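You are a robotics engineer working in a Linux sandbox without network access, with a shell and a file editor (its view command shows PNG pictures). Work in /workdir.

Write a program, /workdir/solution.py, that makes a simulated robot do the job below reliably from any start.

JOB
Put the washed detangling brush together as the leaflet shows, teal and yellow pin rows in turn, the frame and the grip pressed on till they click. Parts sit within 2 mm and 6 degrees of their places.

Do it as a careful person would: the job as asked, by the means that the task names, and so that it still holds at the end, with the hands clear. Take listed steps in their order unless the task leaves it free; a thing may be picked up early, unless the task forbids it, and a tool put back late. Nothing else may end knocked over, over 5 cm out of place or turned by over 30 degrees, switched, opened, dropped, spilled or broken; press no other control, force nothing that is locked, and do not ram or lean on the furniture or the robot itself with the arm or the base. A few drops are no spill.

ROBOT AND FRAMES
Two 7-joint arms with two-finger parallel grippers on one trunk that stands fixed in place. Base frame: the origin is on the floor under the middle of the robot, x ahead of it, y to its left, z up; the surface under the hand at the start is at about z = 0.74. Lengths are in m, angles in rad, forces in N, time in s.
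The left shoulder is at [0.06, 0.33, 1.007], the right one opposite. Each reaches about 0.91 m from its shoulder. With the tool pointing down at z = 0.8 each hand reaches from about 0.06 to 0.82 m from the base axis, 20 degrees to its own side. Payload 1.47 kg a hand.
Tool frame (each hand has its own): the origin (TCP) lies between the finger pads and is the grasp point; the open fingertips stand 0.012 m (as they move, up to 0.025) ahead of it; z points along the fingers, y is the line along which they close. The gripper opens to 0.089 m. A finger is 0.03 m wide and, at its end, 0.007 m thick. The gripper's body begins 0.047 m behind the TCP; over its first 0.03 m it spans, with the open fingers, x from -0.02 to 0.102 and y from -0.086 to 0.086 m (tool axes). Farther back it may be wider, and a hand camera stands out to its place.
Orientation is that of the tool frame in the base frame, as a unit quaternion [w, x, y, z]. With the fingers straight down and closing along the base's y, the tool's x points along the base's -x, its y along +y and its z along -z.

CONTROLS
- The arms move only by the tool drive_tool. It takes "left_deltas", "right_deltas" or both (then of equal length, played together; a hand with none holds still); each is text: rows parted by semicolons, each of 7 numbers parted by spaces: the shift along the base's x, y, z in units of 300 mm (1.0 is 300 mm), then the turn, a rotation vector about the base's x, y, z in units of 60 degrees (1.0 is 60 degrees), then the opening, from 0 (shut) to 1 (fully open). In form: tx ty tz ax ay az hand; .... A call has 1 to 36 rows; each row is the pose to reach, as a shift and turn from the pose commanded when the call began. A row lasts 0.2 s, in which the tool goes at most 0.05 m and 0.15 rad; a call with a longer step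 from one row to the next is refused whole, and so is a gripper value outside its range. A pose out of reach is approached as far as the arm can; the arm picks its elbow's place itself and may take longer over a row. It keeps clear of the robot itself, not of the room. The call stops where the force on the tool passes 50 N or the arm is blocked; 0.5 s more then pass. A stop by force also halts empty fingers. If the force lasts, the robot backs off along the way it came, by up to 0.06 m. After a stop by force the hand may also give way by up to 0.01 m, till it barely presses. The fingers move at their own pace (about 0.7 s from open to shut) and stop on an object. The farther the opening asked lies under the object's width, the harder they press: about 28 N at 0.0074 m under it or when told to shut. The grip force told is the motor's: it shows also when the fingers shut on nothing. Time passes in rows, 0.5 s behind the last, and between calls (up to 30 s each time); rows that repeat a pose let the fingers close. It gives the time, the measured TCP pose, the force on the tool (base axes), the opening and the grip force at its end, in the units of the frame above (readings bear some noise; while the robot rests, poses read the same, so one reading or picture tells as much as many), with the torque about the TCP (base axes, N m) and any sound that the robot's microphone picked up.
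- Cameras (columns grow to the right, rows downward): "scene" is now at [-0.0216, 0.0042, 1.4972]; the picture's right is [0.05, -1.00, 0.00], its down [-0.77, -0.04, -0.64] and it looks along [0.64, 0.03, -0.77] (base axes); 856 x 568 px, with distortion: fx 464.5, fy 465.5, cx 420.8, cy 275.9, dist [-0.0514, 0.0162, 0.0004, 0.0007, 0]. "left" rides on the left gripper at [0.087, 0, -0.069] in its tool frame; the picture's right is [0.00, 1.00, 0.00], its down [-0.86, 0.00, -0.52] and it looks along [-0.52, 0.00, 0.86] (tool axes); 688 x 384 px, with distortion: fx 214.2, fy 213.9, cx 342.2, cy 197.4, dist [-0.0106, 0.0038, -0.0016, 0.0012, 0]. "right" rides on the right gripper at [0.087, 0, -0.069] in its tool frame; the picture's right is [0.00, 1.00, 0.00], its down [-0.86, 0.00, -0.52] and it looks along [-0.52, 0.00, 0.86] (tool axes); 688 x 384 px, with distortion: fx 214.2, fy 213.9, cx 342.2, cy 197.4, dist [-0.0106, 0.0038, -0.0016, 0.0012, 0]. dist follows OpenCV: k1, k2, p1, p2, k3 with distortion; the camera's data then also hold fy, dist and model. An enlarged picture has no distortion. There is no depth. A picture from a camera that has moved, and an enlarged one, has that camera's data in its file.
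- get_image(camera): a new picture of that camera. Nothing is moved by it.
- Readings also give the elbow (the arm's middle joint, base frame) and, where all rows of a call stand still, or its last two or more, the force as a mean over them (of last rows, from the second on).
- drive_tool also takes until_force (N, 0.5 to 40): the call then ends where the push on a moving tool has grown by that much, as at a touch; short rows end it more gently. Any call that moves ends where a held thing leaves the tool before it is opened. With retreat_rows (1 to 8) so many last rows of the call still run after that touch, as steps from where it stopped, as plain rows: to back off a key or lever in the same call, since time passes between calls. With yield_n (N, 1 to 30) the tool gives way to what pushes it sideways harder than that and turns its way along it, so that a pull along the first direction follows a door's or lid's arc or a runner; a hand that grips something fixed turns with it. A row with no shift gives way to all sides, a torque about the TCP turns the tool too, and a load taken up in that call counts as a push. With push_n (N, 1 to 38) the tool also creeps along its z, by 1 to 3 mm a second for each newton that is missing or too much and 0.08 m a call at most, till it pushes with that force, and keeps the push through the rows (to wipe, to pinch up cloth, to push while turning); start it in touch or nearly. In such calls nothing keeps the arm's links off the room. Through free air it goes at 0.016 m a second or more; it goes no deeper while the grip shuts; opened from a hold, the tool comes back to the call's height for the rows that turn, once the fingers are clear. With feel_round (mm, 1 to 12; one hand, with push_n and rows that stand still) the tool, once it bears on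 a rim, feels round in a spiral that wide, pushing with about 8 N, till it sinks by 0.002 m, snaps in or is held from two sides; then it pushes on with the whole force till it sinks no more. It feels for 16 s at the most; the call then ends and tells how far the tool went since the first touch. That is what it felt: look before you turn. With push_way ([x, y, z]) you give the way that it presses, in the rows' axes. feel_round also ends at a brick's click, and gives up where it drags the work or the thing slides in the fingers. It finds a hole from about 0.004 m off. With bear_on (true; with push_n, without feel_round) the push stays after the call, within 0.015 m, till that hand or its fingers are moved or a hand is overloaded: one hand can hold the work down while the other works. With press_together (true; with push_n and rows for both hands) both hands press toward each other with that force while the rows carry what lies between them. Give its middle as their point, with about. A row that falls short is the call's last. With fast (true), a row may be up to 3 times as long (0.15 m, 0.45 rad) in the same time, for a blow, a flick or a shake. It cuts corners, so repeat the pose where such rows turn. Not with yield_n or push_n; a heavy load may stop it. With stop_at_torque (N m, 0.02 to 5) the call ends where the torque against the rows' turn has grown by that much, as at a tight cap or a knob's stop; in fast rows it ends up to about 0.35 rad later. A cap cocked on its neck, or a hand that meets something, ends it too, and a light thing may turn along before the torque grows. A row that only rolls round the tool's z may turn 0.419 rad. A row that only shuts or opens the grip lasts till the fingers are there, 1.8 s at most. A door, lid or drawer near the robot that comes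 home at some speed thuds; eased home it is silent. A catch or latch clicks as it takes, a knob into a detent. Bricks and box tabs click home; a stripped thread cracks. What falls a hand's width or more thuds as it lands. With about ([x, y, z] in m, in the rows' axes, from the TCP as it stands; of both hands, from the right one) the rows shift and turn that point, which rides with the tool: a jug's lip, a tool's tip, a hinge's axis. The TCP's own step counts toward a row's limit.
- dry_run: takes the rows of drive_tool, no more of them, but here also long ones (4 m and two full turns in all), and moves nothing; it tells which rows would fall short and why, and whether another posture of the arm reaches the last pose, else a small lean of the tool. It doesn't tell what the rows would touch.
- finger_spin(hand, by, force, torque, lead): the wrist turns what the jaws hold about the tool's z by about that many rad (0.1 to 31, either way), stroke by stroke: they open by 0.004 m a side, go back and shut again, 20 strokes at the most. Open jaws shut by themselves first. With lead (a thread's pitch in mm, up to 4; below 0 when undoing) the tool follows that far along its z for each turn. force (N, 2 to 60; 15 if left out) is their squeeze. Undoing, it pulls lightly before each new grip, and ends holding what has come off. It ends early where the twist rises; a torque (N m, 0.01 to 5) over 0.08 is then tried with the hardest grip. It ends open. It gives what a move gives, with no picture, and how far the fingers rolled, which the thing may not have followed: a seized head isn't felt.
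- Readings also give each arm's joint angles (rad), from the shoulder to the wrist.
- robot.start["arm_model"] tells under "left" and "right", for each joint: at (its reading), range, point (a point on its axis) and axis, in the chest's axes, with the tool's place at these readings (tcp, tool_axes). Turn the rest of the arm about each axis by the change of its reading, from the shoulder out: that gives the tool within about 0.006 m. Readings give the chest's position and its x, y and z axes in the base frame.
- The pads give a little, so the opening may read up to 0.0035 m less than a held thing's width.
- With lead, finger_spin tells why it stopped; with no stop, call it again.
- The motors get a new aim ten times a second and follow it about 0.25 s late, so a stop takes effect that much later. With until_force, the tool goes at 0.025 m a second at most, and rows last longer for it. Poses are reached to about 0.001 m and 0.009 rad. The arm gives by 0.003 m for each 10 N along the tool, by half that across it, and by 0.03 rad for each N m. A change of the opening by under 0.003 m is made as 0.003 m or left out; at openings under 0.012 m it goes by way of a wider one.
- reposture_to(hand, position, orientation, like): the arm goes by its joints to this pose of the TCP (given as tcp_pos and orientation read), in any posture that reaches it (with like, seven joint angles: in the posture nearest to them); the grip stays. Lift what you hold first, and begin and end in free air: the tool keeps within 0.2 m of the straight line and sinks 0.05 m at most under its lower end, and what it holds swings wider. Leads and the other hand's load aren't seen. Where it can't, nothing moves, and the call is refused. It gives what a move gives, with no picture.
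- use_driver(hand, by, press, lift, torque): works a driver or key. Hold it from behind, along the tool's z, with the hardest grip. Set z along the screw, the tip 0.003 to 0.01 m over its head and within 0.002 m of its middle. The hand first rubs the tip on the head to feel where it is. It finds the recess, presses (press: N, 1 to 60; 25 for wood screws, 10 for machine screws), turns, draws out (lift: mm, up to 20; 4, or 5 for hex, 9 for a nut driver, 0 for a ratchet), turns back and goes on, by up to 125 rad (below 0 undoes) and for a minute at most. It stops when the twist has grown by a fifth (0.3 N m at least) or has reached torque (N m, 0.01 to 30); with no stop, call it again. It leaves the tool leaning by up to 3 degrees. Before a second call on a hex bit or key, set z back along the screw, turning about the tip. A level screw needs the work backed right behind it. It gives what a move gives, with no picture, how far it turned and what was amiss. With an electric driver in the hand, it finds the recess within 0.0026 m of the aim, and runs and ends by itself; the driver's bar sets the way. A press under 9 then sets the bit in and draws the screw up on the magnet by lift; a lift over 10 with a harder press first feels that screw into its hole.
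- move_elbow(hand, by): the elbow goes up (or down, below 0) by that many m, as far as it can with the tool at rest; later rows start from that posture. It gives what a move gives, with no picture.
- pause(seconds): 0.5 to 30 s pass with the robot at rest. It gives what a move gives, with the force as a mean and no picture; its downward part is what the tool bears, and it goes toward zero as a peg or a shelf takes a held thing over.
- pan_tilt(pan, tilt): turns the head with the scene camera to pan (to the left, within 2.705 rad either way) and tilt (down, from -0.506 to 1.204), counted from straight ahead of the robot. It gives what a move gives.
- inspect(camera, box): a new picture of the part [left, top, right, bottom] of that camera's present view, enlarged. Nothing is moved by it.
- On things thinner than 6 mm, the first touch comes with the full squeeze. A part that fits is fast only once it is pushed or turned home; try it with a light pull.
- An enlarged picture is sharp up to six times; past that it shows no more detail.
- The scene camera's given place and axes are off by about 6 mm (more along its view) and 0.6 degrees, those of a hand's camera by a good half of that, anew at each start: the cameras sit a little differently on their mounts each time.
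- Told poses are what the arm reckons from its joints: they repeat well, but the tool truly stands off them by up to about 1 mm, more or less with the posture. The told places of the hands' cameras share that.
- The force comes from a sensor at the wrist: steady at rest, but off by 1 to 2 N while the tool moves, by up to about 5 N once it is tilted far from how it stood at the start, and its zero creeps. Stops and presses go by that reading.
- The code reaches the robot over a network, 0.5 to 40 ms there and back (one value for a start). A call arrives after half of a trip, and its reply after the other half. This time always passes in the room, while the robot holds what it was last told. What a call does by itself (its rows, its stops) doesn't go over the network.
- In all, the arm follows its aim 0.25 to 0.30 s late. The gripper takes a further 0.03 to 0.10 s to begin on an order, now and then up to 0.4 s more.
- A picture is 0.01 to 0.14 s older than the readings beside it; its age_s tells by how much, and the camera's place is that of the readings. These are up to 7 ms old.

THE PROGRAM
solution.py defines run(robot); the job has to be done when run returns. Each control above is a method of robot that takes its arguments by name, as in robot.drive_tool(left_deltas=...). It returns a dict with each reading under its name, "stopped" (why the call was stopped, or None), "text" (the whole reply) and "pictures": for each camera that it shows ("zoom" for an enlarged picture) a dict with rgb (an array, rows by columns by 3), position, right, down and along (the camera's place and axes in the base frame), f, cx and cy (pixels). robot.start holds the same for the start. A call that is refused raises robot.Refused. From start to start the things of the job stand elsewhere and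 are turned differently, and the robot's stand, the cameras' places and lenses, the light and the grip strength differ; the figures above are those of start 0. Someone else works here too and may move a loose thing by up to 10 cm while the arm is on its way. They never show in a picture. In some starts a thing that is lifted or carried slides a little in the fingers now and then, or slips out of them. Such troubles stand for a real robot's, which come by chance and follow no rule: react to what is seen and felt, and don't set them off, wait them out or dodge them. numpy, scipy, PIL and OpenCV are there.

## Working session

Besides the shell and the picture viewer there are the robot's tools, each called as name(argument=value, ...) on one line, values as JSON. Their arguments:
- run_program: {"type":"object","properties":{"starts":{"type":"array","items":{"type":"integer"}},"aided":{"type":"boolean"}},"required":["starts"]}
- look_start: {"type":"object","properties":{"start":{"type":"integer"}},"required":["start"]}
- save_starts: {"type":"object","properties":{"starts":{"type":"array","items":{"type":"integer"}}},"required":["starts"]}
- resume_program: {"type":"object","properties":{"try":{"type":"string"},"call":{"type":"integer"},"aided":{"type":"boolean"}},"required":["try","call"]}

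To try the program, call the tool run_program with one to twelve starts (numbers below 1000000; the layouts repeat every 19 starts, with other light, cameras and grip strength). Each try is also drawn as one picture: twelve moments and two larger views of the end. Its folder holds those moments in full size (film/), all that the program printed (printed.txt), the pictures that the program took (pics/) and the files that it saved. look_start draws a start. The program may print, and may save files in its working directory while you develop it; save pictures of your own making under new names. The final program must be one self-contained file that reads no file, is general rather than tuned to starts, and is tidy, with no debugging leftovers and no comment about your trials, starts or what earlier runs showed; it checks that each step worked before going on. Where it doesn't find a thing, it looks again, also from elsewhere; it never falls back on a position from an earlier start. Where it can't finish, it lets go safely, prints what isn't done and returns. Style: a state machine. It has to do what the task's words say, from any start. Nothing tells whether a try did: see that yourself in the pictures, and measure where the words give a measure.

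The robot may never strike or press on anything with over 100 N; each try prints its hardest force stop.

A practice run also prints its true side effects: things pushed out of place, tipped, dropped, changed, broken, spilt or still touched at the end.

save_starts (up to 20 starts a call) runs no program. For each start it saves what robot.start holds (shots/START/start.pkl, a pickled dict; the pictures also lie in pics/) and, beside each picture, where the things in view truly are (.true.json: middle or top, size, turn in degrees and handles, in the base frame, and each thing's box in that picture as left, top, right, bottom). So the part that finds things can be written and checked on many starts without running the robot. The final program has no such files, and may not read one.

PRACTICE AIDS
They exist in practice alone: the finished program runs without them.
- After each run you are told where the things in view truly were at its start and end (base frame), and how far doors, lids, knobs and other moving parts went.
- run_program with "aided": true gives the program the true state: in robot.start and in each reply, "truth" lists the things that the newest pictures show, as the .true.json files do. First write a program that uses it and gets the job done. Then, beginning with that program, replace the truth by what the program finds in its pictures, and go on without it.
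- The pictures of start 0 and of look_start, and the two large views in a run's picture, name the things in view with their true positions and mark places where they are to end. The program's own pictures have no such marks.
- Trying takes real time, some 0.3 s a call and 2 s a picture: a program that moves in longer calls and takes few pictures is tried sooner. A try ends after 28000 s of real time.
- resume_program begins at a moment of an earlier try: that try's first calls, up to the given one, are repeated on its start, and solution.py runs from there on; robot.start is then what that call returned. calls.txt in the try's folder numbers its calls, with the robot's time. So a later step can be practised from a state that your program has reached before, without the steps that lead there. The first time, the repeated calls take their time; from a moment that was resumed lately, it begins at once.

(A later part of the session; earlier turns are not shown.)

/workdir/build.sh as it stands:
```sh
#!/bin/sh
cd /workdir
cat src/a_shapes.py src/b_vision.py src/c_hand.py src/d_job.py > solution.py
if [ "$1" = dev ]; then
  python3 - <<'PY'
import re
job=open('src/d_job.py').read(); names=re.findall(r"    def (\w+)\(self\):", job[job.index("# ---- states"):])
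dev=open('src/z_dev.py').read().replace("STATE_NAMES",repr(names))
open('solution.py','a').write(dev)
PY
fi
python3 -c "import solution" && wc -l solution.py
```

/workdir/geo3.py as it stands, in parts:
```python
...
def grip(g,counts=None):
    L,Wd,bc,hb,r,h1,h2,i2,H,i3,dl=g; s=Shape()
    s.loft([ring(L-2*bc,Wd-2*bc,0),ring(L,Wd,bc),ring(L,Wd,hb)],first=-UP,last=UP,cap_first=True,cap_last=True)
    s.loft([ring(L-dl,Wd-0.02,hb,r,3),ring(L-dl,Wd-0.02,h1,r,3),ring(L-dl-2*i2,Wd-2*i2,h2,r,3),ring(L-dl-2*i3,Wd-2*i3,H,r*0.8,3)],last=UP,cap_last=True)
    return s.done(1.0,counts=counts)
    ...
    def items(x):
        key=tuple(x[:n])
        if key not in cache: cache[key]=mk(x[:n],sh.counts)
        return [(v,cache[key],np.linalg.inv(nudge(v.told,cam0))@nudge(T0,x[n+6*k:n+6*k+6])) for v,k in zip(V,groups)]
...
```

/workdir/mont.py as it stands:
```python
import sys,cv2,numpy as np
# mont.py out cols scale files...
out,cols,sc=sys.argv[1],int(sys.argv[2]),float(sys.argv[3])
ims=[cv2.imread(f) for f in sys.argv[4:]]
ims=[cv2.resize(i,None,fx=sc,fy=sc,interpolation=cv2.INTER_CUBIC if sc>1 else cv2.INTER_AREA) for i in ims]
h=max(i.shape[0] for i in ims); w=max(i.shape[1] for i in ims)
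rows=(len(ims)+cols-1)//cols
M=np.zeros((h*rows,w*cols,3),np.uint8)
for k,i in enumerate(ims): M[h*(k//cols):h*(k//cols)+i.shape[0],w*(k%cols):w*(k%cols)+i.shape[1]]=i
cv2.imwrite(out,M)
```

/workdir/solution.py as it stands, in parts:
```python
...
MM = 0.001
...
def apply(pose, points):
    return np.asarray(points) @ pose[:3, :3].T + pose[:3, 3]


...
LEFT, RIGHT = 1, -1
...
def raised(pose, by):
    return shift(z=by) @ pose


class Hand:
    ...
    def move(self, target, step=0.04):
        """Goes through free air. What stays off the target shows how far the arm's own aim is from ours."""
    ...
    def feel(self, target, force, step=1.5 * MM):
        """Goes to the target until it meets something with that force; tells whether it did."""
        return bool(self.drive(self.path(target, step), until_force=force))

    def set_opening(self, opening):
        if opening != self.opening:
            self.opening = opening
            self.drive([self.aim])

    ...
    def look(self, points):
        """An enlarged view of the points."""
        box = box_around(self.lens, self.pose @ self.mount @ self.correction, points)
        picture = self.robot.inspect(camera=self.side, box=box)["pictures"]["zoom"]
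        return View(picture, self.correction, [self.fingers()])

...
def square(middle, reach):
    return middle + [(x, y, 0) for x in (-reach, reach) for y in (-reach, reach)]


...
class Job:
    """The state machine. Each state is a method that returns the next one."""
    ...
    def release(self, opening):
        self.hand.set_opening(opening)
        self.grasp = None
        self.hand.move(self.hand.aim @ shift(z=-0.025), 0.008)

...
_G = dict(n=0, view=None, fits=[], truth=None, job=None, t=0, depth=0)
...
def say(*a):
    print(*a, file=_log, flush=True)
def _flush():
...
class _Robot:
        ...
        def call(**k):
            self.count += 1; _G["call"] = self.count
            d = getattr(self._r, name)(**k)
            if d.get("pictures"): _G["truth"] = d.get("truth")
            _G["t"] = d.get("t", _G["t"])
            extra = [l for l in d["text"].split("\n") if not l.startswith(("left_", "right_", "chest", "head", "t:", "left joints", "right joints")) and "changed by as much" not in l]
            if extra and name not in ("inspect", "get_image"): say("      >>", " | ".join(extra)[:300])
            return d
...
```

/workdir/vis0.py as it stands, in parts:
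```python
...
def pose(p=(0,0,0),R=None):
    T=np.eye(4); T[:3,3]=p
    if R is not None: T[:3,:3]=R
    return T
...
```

resume_program(try="012_start8", call=227, aided=true)

```text
start 8: the program ran to its end; ended at 322 s after 32 calls; force stops 0; side effects: none; picture: runs/014_start8/film.png
truly, at the start (base frame, m): brush back middle [0.564, 0.164, 0.748], turned -138.0 degrees; slotted pad middle [0.477, 0.375, 0.753], turned -164.0 degrees; long pin row middle [0.507, -0.023, 0.763], turned -90.0 degrees; short pin row middle [0.607, -0.024, 0.76], turned -90.0 degrees; long pin row middle [0.507, -0.078, 0.763], turned -90.0 degrees; short pin row middle [0.607, -0.079, 0.76], turned -90.0 degrees; long pin row middle [0.506, -0.133, 0.763], turned -90.0 degrees; short pin row middle [0.606, -0.134, 0.76], turned -90.0 degrees; long pin row middle [0.506, -0.188, 0.763], turned -90.0 degrees; grey frame middle [0.603, 0.462, 0.759], turned -82.0 degrees; handle grip middle [0.652, 0.524, 0.755], turned -96.0 degrees; parts board middle [0.597, -0.114, 0.747], turned -90.0 degrees; parts board middle [0.589, 0.491, 0.747], turned -82.0 degrees; leaflet middle [0.893, 0.204, 0.873], turned -89.0 degrees
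truly, at the end (base frame, m): brush back middle [0.376, 0.048, 0.748], turned 90.0 degrees; slotted pad middle [0.375, -0.006, 0.753], turned 90.0 degrees; long pin row middle [0.375, 0.007, 0.767], turned -90.0 degrees; short pin row middle [0.376, -0.032, 0.763], turned -90.0 degrees; long pin row middle [0.375, -0.019, 0.767], turned -90.0 degrees; long pin row middle [0.376, -0.045, 0.767], turned -90.0 degrees; long pin row middle [0.375, 0.033, 0.767], turned -90.0 degrees; grey frame middle [0.603, 0.462, 0.759], turned -82.0 degrees; handle grip middle [0.652, 0.524, 0.755], turned -96.0 degrees; parts board middle [0.597, -0.114, 0.747], turned -90.0 degrees
```

```bash
cd /workdir && cat runs/013_start0/log.txt | grep -v "^right_\|^chest\|^head\|elbow\|joint"; cat runs/014_start8/log.txt; python3 mont.py pics/a.png 3 0.8 runs/014_start8/ov/00[1-9].jpg
```

```text
    contact [0.36, 0.002, 0.761] [0.756, 0.767] -92.0 1 [360.6   1.4 781.2] [ 0.4 -0.1  0. ]
      feel left 20N -> True left [ 0.7 -0.2 19.9] f [0.2 0.4 2.8] gap 59.8
t: 429.1
left_tcp_pos: [0.3613, 0.0012, 0.7811]
left_orientation: [0.003, -0.693, 0.721, -0.007]
left_force: [0.2, 0.4, 2.8]
left_ft_torque: [-0.07, 0.07, 0.0]
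left_finger_gap: 0.0598
left_grasp_force: 27.6
stopped in row 12 (left hand): the force on the tool changed by as much as was asked; the commanded pose now lies on the row's line, as far along as the tool got
    20N [0.361, 0.002, 0.761] [0.756, 0.766] -92.0 1 [361.3   1.2 781.1] [0.2 0.4 2.8]
      >> heard: snap
      feel left 40N -> True left [ 1.3 -1.3 17.6] f [0.3 1.3 1.1] gap 59.8
t: 433.9
left_tcp_pos: [0.3619, 0.0001, 0.7788]
left_orientation: [0.002, -0.692, 0.722, -0.004]
left_force: [0.3, 1.3, 1.1]
left_ft_torque: [-0.14, 0.06, -0.03]
left_finger_gap: 0.0598
left_grasp_force: 27.8
heard: snap
stopped in row 20 (left hand): the force on the tool changed by as much as was asked; the commanded pose now lies on the row's line, as far along as the tool got
    40N [0.362, 0.001, 0.76] [0.755, 0.764] -92.0 0 [361.9   0.1 778.8] [0.3 1.3 1.1]
    up [0.361, 0.001, 0.76] [0.755, 0.764] -92.0 0 [361.6  -0.4 808.5] [ 0.2  0.1 -0.5]
      >> stopped in row 7 (left hand): the held thing left the tool; the commanded pose is now the measured one
      feel left 40N -> True left [ 1.1 -4.9 27.2] f [-0.3  2.2  6.6] gap 39.4
t: 447.7
left_tcp_pos: [0.3617, -0.0035, 0.7884]
left_orientation: [0.003, -0.691, 0.722, -0.004]
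left_force: [-0.3, 2.2, 6.6]
left_ft_torque: [0.09, 0.2, -0.03]
left_finger_gap: 0.0394
left_grasp_force: 0.3
stopped in row 7 (left hand): the held thing left the tool; the commanded pose is now the measured one
    press [0.365, -0.003, 0.76] [0.755, 0.764] -93.0 0 [361.7  -3.5 788.4] [-0.3  2.2  6.6]
    up [0.362, -0.004, 0.76] [0.755, 0.764] -93.0 0 [361.   -3.9 817.9] [ 0.2  0.2 -0.4]
    contact [0.376, -0.031, 0.77] [0.758, 0.782] -90.0 1 [367.9 -31.6 798.6] [-2.3 -1.4  6.6]
      feel right 8N -> True left [0.3 0.1 7.8] f [-0.8 -0.8  0.9] gap 4.3
    0,0 [0.376, -0.031, 0.77] [0.758, 0.782] -90.0 1 [368.3 -31.5 798.4] [-0.7 -0.6  0.5]
      feel right 8N -> True left [0.1 1.1 8. ] f [-0.5 -0.5  0.7] gap 4.3
    -0.8,0 [0.375, -0.031, 0.77] [0.758, 0.783] -90.0 1 [367.1 -31.7 798.7] [-0.4 -0.1  0.3]
      feel right 8N -> True left [0.1 0.6 7.9] f [-0.5 -0.1  0.5] gap 4.3
    0.8,0 [0.376, -0.032, 0.77] [0.758, 0.782] -90.0 1 [367.9 -32.7 798.5] [-0.6 -0.1  0.2]
      feel right 8N -> True left [0.9 0.2 7.9] f [-0.8  0.1  0.6] gap 4.3
    0,-1 [0.376, -0.032, 0.77] [0.758, 0.782] -90.0 1 [367.8 -32.6 798.6] [-0.5  0.   0.3]
      feel right 8N -> True left [-0.3  0.7  7.9] f [-0.9 -0.4  0.2] gap 4.3
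    0,-2 [0.375, -0.033, 0.77] [0.758, 0.782] -90.0 1 [367.  -34.3 798.7] [-0.6 -0.4  0.7]
      feel right 20N -> False left [0.3 0.9 7.7] f [-4.9 -1.9 15.6] gap 4.3
    20N [0.376, -0.031, 0.77] [0.758, 0.782] -90.0 1 [368.2 -31.7 798.3] [-4.9 -1.9 15.6]
    open [0.376, -0.031, 0.763] [0.751, 0.775] -90.0 0 [368.5 -31.6 798.8] [-0.3  0.   1.3]
    up [0.376, -0.032, 0.763] [0.751, 0.775] -90.0 0 [368.  -33.6 815.7] [-0.6 -0.3  0.2]
```

View /workdir/pics/a.png

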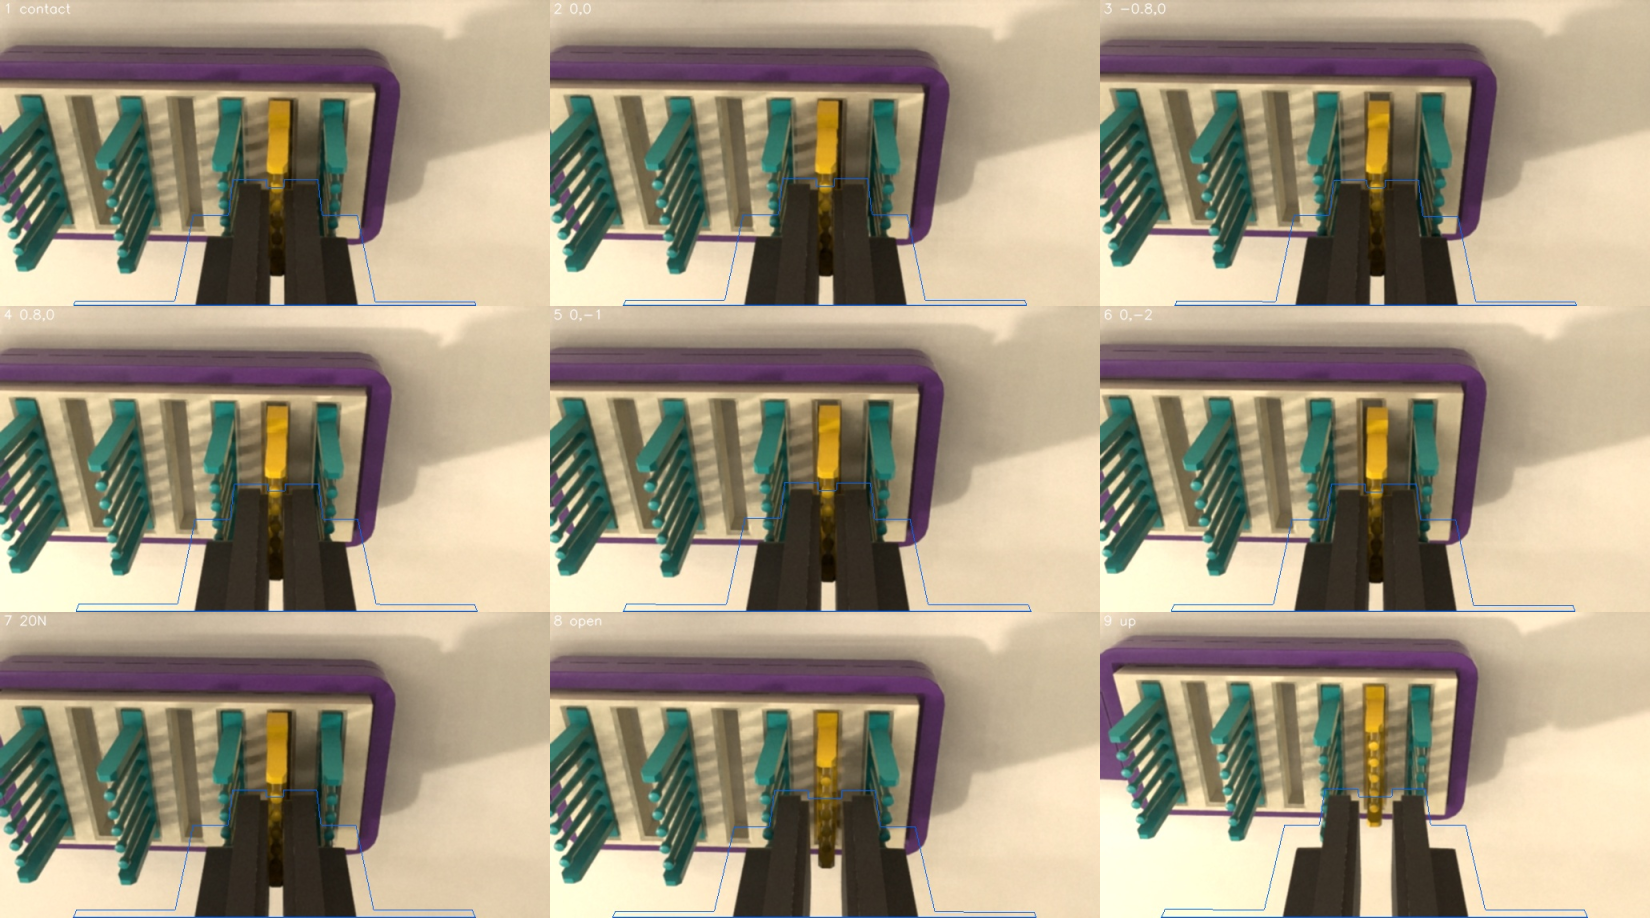

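```bash
cd /workdir
cat > ex3.py <<'E'

def run(robot):
    robot=_Robot(robot); job=Job(robot); R,L=job.hands[RIGHT],job.hands[LEFT]
    def show(H,name,label):
        H.look(square(apply(H.pose,(0,0,0.045)),0.05)); _G['view'].label=label
        for t in _G['truth'] or []:
            if t['name']==name and t['centre'][0]<0.45: say('   ',label,t['centre'],t['foot_top_z'],t['yaw'],t['tilt'], H.pose[:3,3]*1e3,H.force)
    L.opening=0.0; P=L.pose; say(list(robot.start.keys()))
    L.set_opening(0.075); L.move(raised(L.aim,0.03),0.008); show(L,'grey frame','up')
    L.set_opening(0.046); top=raised(P,0.0135)
    for f in (15,22,27,32,36,40):
        L.move(top,0.008); L.feel(raised(top,-0.033),f,1*MM); say({k:v for k,v in L.reply.items() if k not in ('text','pictures','truth') and not k.startswith(('left_','right_','chest'))}); show(L,'grey frame','press %d'%f)
    L.move(raised(L.aim,0.03),0.008); show(L,'grey frame','up')
    _flush()
E
./build.sh dev && cat ex3.py >> solution.py
```

```text
1441 solution.py
```

resume_program(try="012_start0", call=321, aided=true)

```text
start 0: the program crashed; ended at 469 s after 30 calls; force stops 0; side effects: none; picture: runs/015_start0/film.png
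truly, at the start (base frame, m): brush back middle [0.582, 0.053, 0.748], turned -141.0 degrees; slotted pad middle [0.479, 0.253, 0.753], turned 159.0 degrees; long pin row middle [0.524, -0.135, 0.763], turned -91.0 degrees; short pin row middle [0.624, -0.137, 0.76], turned -91.0 degrees; long pin row middle [0.523, -0.19, 0.763], turned -91.0 degrees; short pin row middle [0.623, -0.192, 0.76], turned -91.0 degrees; long pin row middle [0.522, -0.245, 0.763], turned -91.0 degrees; short pin row middle [0.621, -0.247, 0.76], turned -91.0 degrees; long pin row middle [0.52, -0.3, 0.763], turned -91.0 degrees; grey frame middle [0.585, 0.314, 0.759], turned -82.0 degrees; handle grip middle [0.729, 0.314, 0.755], turned -164.0 degrees; parts board middle [0.57, 0.342, 0.747], turned -82.0 degrees; parts board middle [0.612, -0.227, 0.747], turned -91.0 degrees
truly, at the end (base frame, m): brush back middle [0.369, 0.05, 0.747], turned 88.0 degrees; slotted pad middle [0.366, -0.003, 0.753], turned 88.0 degrees; long pin row middle [0.365, -0.042, 0.766], turned -92.0 degrees; short pin row middle [0.366, -0.003, 0.763], turned -92.0 degrees; long pin row middle [0.365, -0.016, 0.766], turned -92.0 degrees; short pin row middle [0.366, -0.029, 0.763], turned -92.0 degrees; long pin row middle [0.367, 0.01, 0.766], turned -92.0 degrees; short pin row middle [0.367, 0.023, 0.763], turned -92.0 degrees; long pin row middle [0.368, 0.036, 0.766], turned -92.0 degrees; grey frame middle [0.367, -0.003, 0.76], turned -92.0 degrees; handle grip middle [0.729, 0.314, 0.755], turned -164.0 degrees; parts board middle [0.612, -0.227, 0.747], turned -91.0 degrees; parts board middle [0.57, 0.342, 0.747], turned -82.0 degrees
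Traceback (most recent call last):
  File "solution.py", line 1454, in run
    L.move(raised(L.aim,0.03),0.008); show(L,'grey frame','up')
    ~~~~~~^^^^^^^^^^^^^^^^^^^^^^^^^^
  File "solution.py", line 810, in move
    raise Trouble(stop)
<run_path>.Trouble: stopped in row 3 (left hand): the held thing left the tool; the commanded pose is now the measured one
```

```bash
cd /workdir && cat runs/015_start0/log.txt; python3 mont.py pics/a.png 3 0.8 runs/015_start0/ov/00[1-9].jpg
```

```text
['stopped', 'text', 't', 'left_tcp_pos', 'left_orientation', 'left_force', 'left_ft_torque', 'left_finger_gap', 'left_grasp_force', 'left_joint angles', 'left_elbow', 'right_tcp_pos', 'right_orientation', 'right_force', 'right_ft_torque', 'right_finger_gap', 'right_grasp_force', 'right_joint angles', 'right_elbow', "left joints allow a turn about the tool's z of", 'chest position', 'chest axes', 'head pan, tilt', 'stopped in row 5 (left hand)', 'truth', 'pictures', 'arm_model']
    up [0.36, 0.003, 0.761] [0.756, 0.765] -92.0 0 [361.    2.  811.7] [-0.1  0.1 -0.4]
      feel left 15N -> True left [ 0.1 -0.3 27.3] f [0.9 0.3 0.8] gap 45.6
{'stopped': "stopped in row 13 (left hand): the force on the tool changed by as much as was asked; the commanded pose now lies on the row's line, as far along as the tool got", 't': 434.0, "left joints allow a turn about the tool's z of": [3.142, -3.316], 'head pan, tilt': [0.199, 0.878], 'stopped in row 13 (left hand)': "the force on the tool changed by as much as was asked; the commanded pose now lies on the row's line, as far along as the tool got"}
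    press 15 [0.36, 0.002, 0.761] [0.756, 0.765] -92.0 0 [360.7   1.1 789. ] [0.9 0.3 0.8]
      feel left 22N -> True left [ 0.5 -1.4 27.7] f [-1.5  0.6  3.9] gap 43.5
{'stopped': "stopped in row 16 (left hand): the force on the tool changed by as much as was asked; the commanded pose now lies on the row's line, as far along as the tool got", 't': 439.4, "left joints allow a turn about the tool's z of": [3.142, -3.316], 'head pan, tilt': [0.199, 0.878], 'stopped in row 16 (left hand)': "the force on the tool changed by as much as was asked; the commanded pose now lies on the row's line, as far along as the tool got"}
    press 22 [0.364, 0.001, 0.761] [0.756, 0.765] -92.0 0 [361.1  -0.  789.4] [-1.5  0.6  3.9]
      >> heard: snap
      feel left 27N -> True left [-0.2 -1.5 26.7] f [-0.5  1.1  5.4] gap 43.2
{'stopped': "stopped in row 21 (left hand): the force on the tool changed by as much as was asked; the commanded pose now lies on the row's line, as far along as the tool got", 't': 445.6, "left joints allow a turn about the tool's z of": [3.142, -3.316], 'head pan, tilt': [0.199, 0.878], 'heard': 'snap', 'stopped in row 21 (left hand)': "the force on the tool changed by as much as was asked; the commanded pose now lies on the row's line, as far along as the tool got"}
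    press 27 [0.366, -0.001, 0.76] [0.755, 0.764] -93.0 0 [360.4  -0.1 788.4] [-0.5  1.1  5.4]
      feel left 32N -> True left [ 0.3 -2.3 25.9] f [-0.4  1.1  3. ] gap 46.2
{'stopped': "stopped in row 22 (left hand): the force on the tool changed by as much as was asked; the commanded pose now lies on the row's line, as far along as the tool got", 't': 452.1, "left joints allow a turn about the tool's z of": [3.142, -3.316], 'head pan, tilt': [0.199, 0.878], 'stopped in row 22 (left hand)': "the force on the tool changed by as much as was asked; the commanded pose now lies on the row's line, as far along as the tool got"}
    press 32 [0.364, -0.001, 0.76] [0.755, 0.764] -93.0 0 [360.9  -0.9 787.6] [-0.4  1.1  3. ]
      feel left 36N -> True left [ 0.2 -2.2 26.5] f [ 0.7 -0.1  1.4] gap 46.2
{'stopped': "stopped in row 26 (left hand): the force on the tool changed by as much as was asked; the commanded pose now lies on the row's line, as far along as the tool got", 't': 459.5, "left joints allow a turn about the tool's z of": [3.142, -3.316], 'head pan, tilt': [0.199, 0.878], 'stopped in row 26 (left hand)': "the force on the tool changed by as much as was asked; the commanded pose now lies on the row's line, as far along as the tool got"}
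    press 36 [0.364, -0.001, 0.76] [0.755, 0.764] -94.0 0 [360.8  -0.8 788.2] [ 0.7 -0.1  1.4]
      feel left 40N -> True left [ 1.8 -4.  26.3] f [-0.9  2.3  8.5] gap 42.8
{'stopped': "stopped in row 28 (left hand): the force on the tool changed by as much as was asked; the commanded pose now lies on the row's line, as far along as the tool got", 't': 467.7, "left joints allow a turn about the tool's z of": [3.142, -3.316], 'head pan, tilt': [0.199, 0.878], 'stopped in row 28 (left hand)': "the force on the tool changed by as much as was asked; the commanded pose now lies on the row's line, as far along as the tool got"}
    press 40 [0.368, -0.003, 0.76] [0.755, 0.764] -92.0 0 [362.4  -2.6 788. ] [-0.9  2.3  8.5]
      >> stopped in row 3 (left hand): the held thing left the tool; the commanded pose is now the measured one
```

```bash
cd /workdir && cat ed.py && sed -n 1,22p runs/012_start0/log.txt && sed -n 1,16p runs/012_start8/log.txt
```

```text
class Ed:
    def __init__(s,name): s.p='/workdir/src/'+name; s.s=open(s.p).read()
    def rep(s,a,b):
        assert s.s.count(a)==1,(s.s.count(a),a); s.s=s.s.replace(a,b); return s
    def span(s,a,b,new):
        assert s.s.count(a)==1,(s.s.count(a),a); i=s.s.index(a); j=s.s.index(b,i+1) if b else len(s.s); s.s=s.s[:i]+new+s.s[j:]; return s
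    def save(s): open(s.p,'w').write(s.s)
    0 c2 FIND [brush back laid out] try 0 left gap 88.7
      v3 detect brush back [586.   52.7 746.4] y-141.3 l0.2 s0.63 c1.00 err [ 4.  -0.3 -1.6]
   12 c9 PICK [brush back laid out] try 0 left gap 88.7
      v4 detect brush back [583.6  55.2 747.5] y-141.6 l0.7 s0.77 c1.00 err [ 1.6  2.2 -0.5]
      v5 measure brush back [583.4  54.9 747.5] y-141.6 l0.6 s0.77 c1.00 err [ 1.4  1.9 -0.5]
      feel left 6N -> False left [ 0.1  0.2 -0.4] f [ 0.1  0.2 -0.3] gap 77.9
   23 c17 CARRY [brush back laid out] try 0 left gap 59.8
   23 c17 LAY_DOWN [brush back laid out] try 0 left gap 59.8
      >> stopped in row 12 (left hand): the held thing left the tool; the commanded pose is now the measured one
      !! Trouble stopped in row 12 (left hand): the held thing left the tool; the commanded pose is now the measured one
   27 c19 RECOVER [brush back laid out] try 0 left gap 0.0
   27 c19 LET_GO [brush back laid out] try 0 left gap 0.0
   30 c21 FIND [brush back laid out] try 1 left gap 79.6
      v7 detect brush back [452.2  59.3 748.2] y144.1 l1.1 s0.60 c1.00 err [ 4.2 -1.7  0.2]
   31 c24 PICK [brush back laid out] try 1 left gap 88.7
      v8 detect brush back [451.3  59.8 747.6] y144.3 l0.5 s0.73 c1.00 err [ 3.3 -1.2 -0.4]
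      v9 measure brush back [450.9  60.1 747.7] y144.3 l0.5 s0.76 c1.00 err [ 2.9 -0.9 -0.3]
      feel left 6N -> False left [ 0.1 -0.1  0.3] f [ 0.2  0.  -0.2] gap 77.5
   40 c31 CARRY [brush back laid out] try 1 left gap 59.8
   40 c31 LAY_DOWN [brush back laid out] try 1 left gap 59.8
      feel left 4N -> True left [ 0.9 -0.9  8.5] f [-0.1 -0.2  0.4] gap 59.8
   50 c37 CALIBRATE [brush back laid out] try 1 left gap 79.2
    0 c2 FIND [brush back laid out] try 0 left gap 88.8
      v3 detect brush back [563.1 167.  753.4] y-138.2 l0.7 s0.68 c1.00 err [-0.9  3.   5.4]
   12 c10 PICK [brush back laid out] try 0 left gap 88.8
      v4 detect brush back [562.8 163.9 754.9] y-138.4 l0.2 s0.76 c1.00 err [-1.2 -0.1  6.9]
      v5 measure brush back [562.7 163.9 754.9] y-138.3 l0.1 s0.78 c1.00 err [-1.3 -0.1  6.9]
      feel left 6N -> False left [-0.3  0.  -0.2] f [ 0.1  0.  -0.2] gap 78.0
   22 c18 LET_GO [brush back laid out] try 0 left gap 5.7
   25 c20 FIND [brush back laid out] try 1 left gap 79.7
      v7 detect brush back [544.1 188.8 753.3] y-138.4 l0.5 s0.71 c1.00 err [-1.9  2.8  5.3]
   28 c24 PICK [brush back laid out] try 1 left gap 88.8
      v8 detect brush back [538.5 182.1 747.8] y-137.7 l2.2 s0.57 c1.00 err [-7.5 -3.9 -0.2]
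      v9 measure brush back [539.2 182.3 750.2] y-137.6 l1.6 s0.57 c1.00 err [-6.8 -3.7  2.2]
      feel left 6N -> False left [ 0.2 -0.   0.6] f [ 0.1  0.  -0.3] gap 77.5
   39 c32 CARRY [brush back laid out] try 1 left gap 59.9
   39 c32 LAY_DOWN [brush back laid out] try 1 left gap 59.9
      feel left 4N -> True left [ 0.5 -0.3  9.6] f [0.2 0.  0.2] gap 59.9
```

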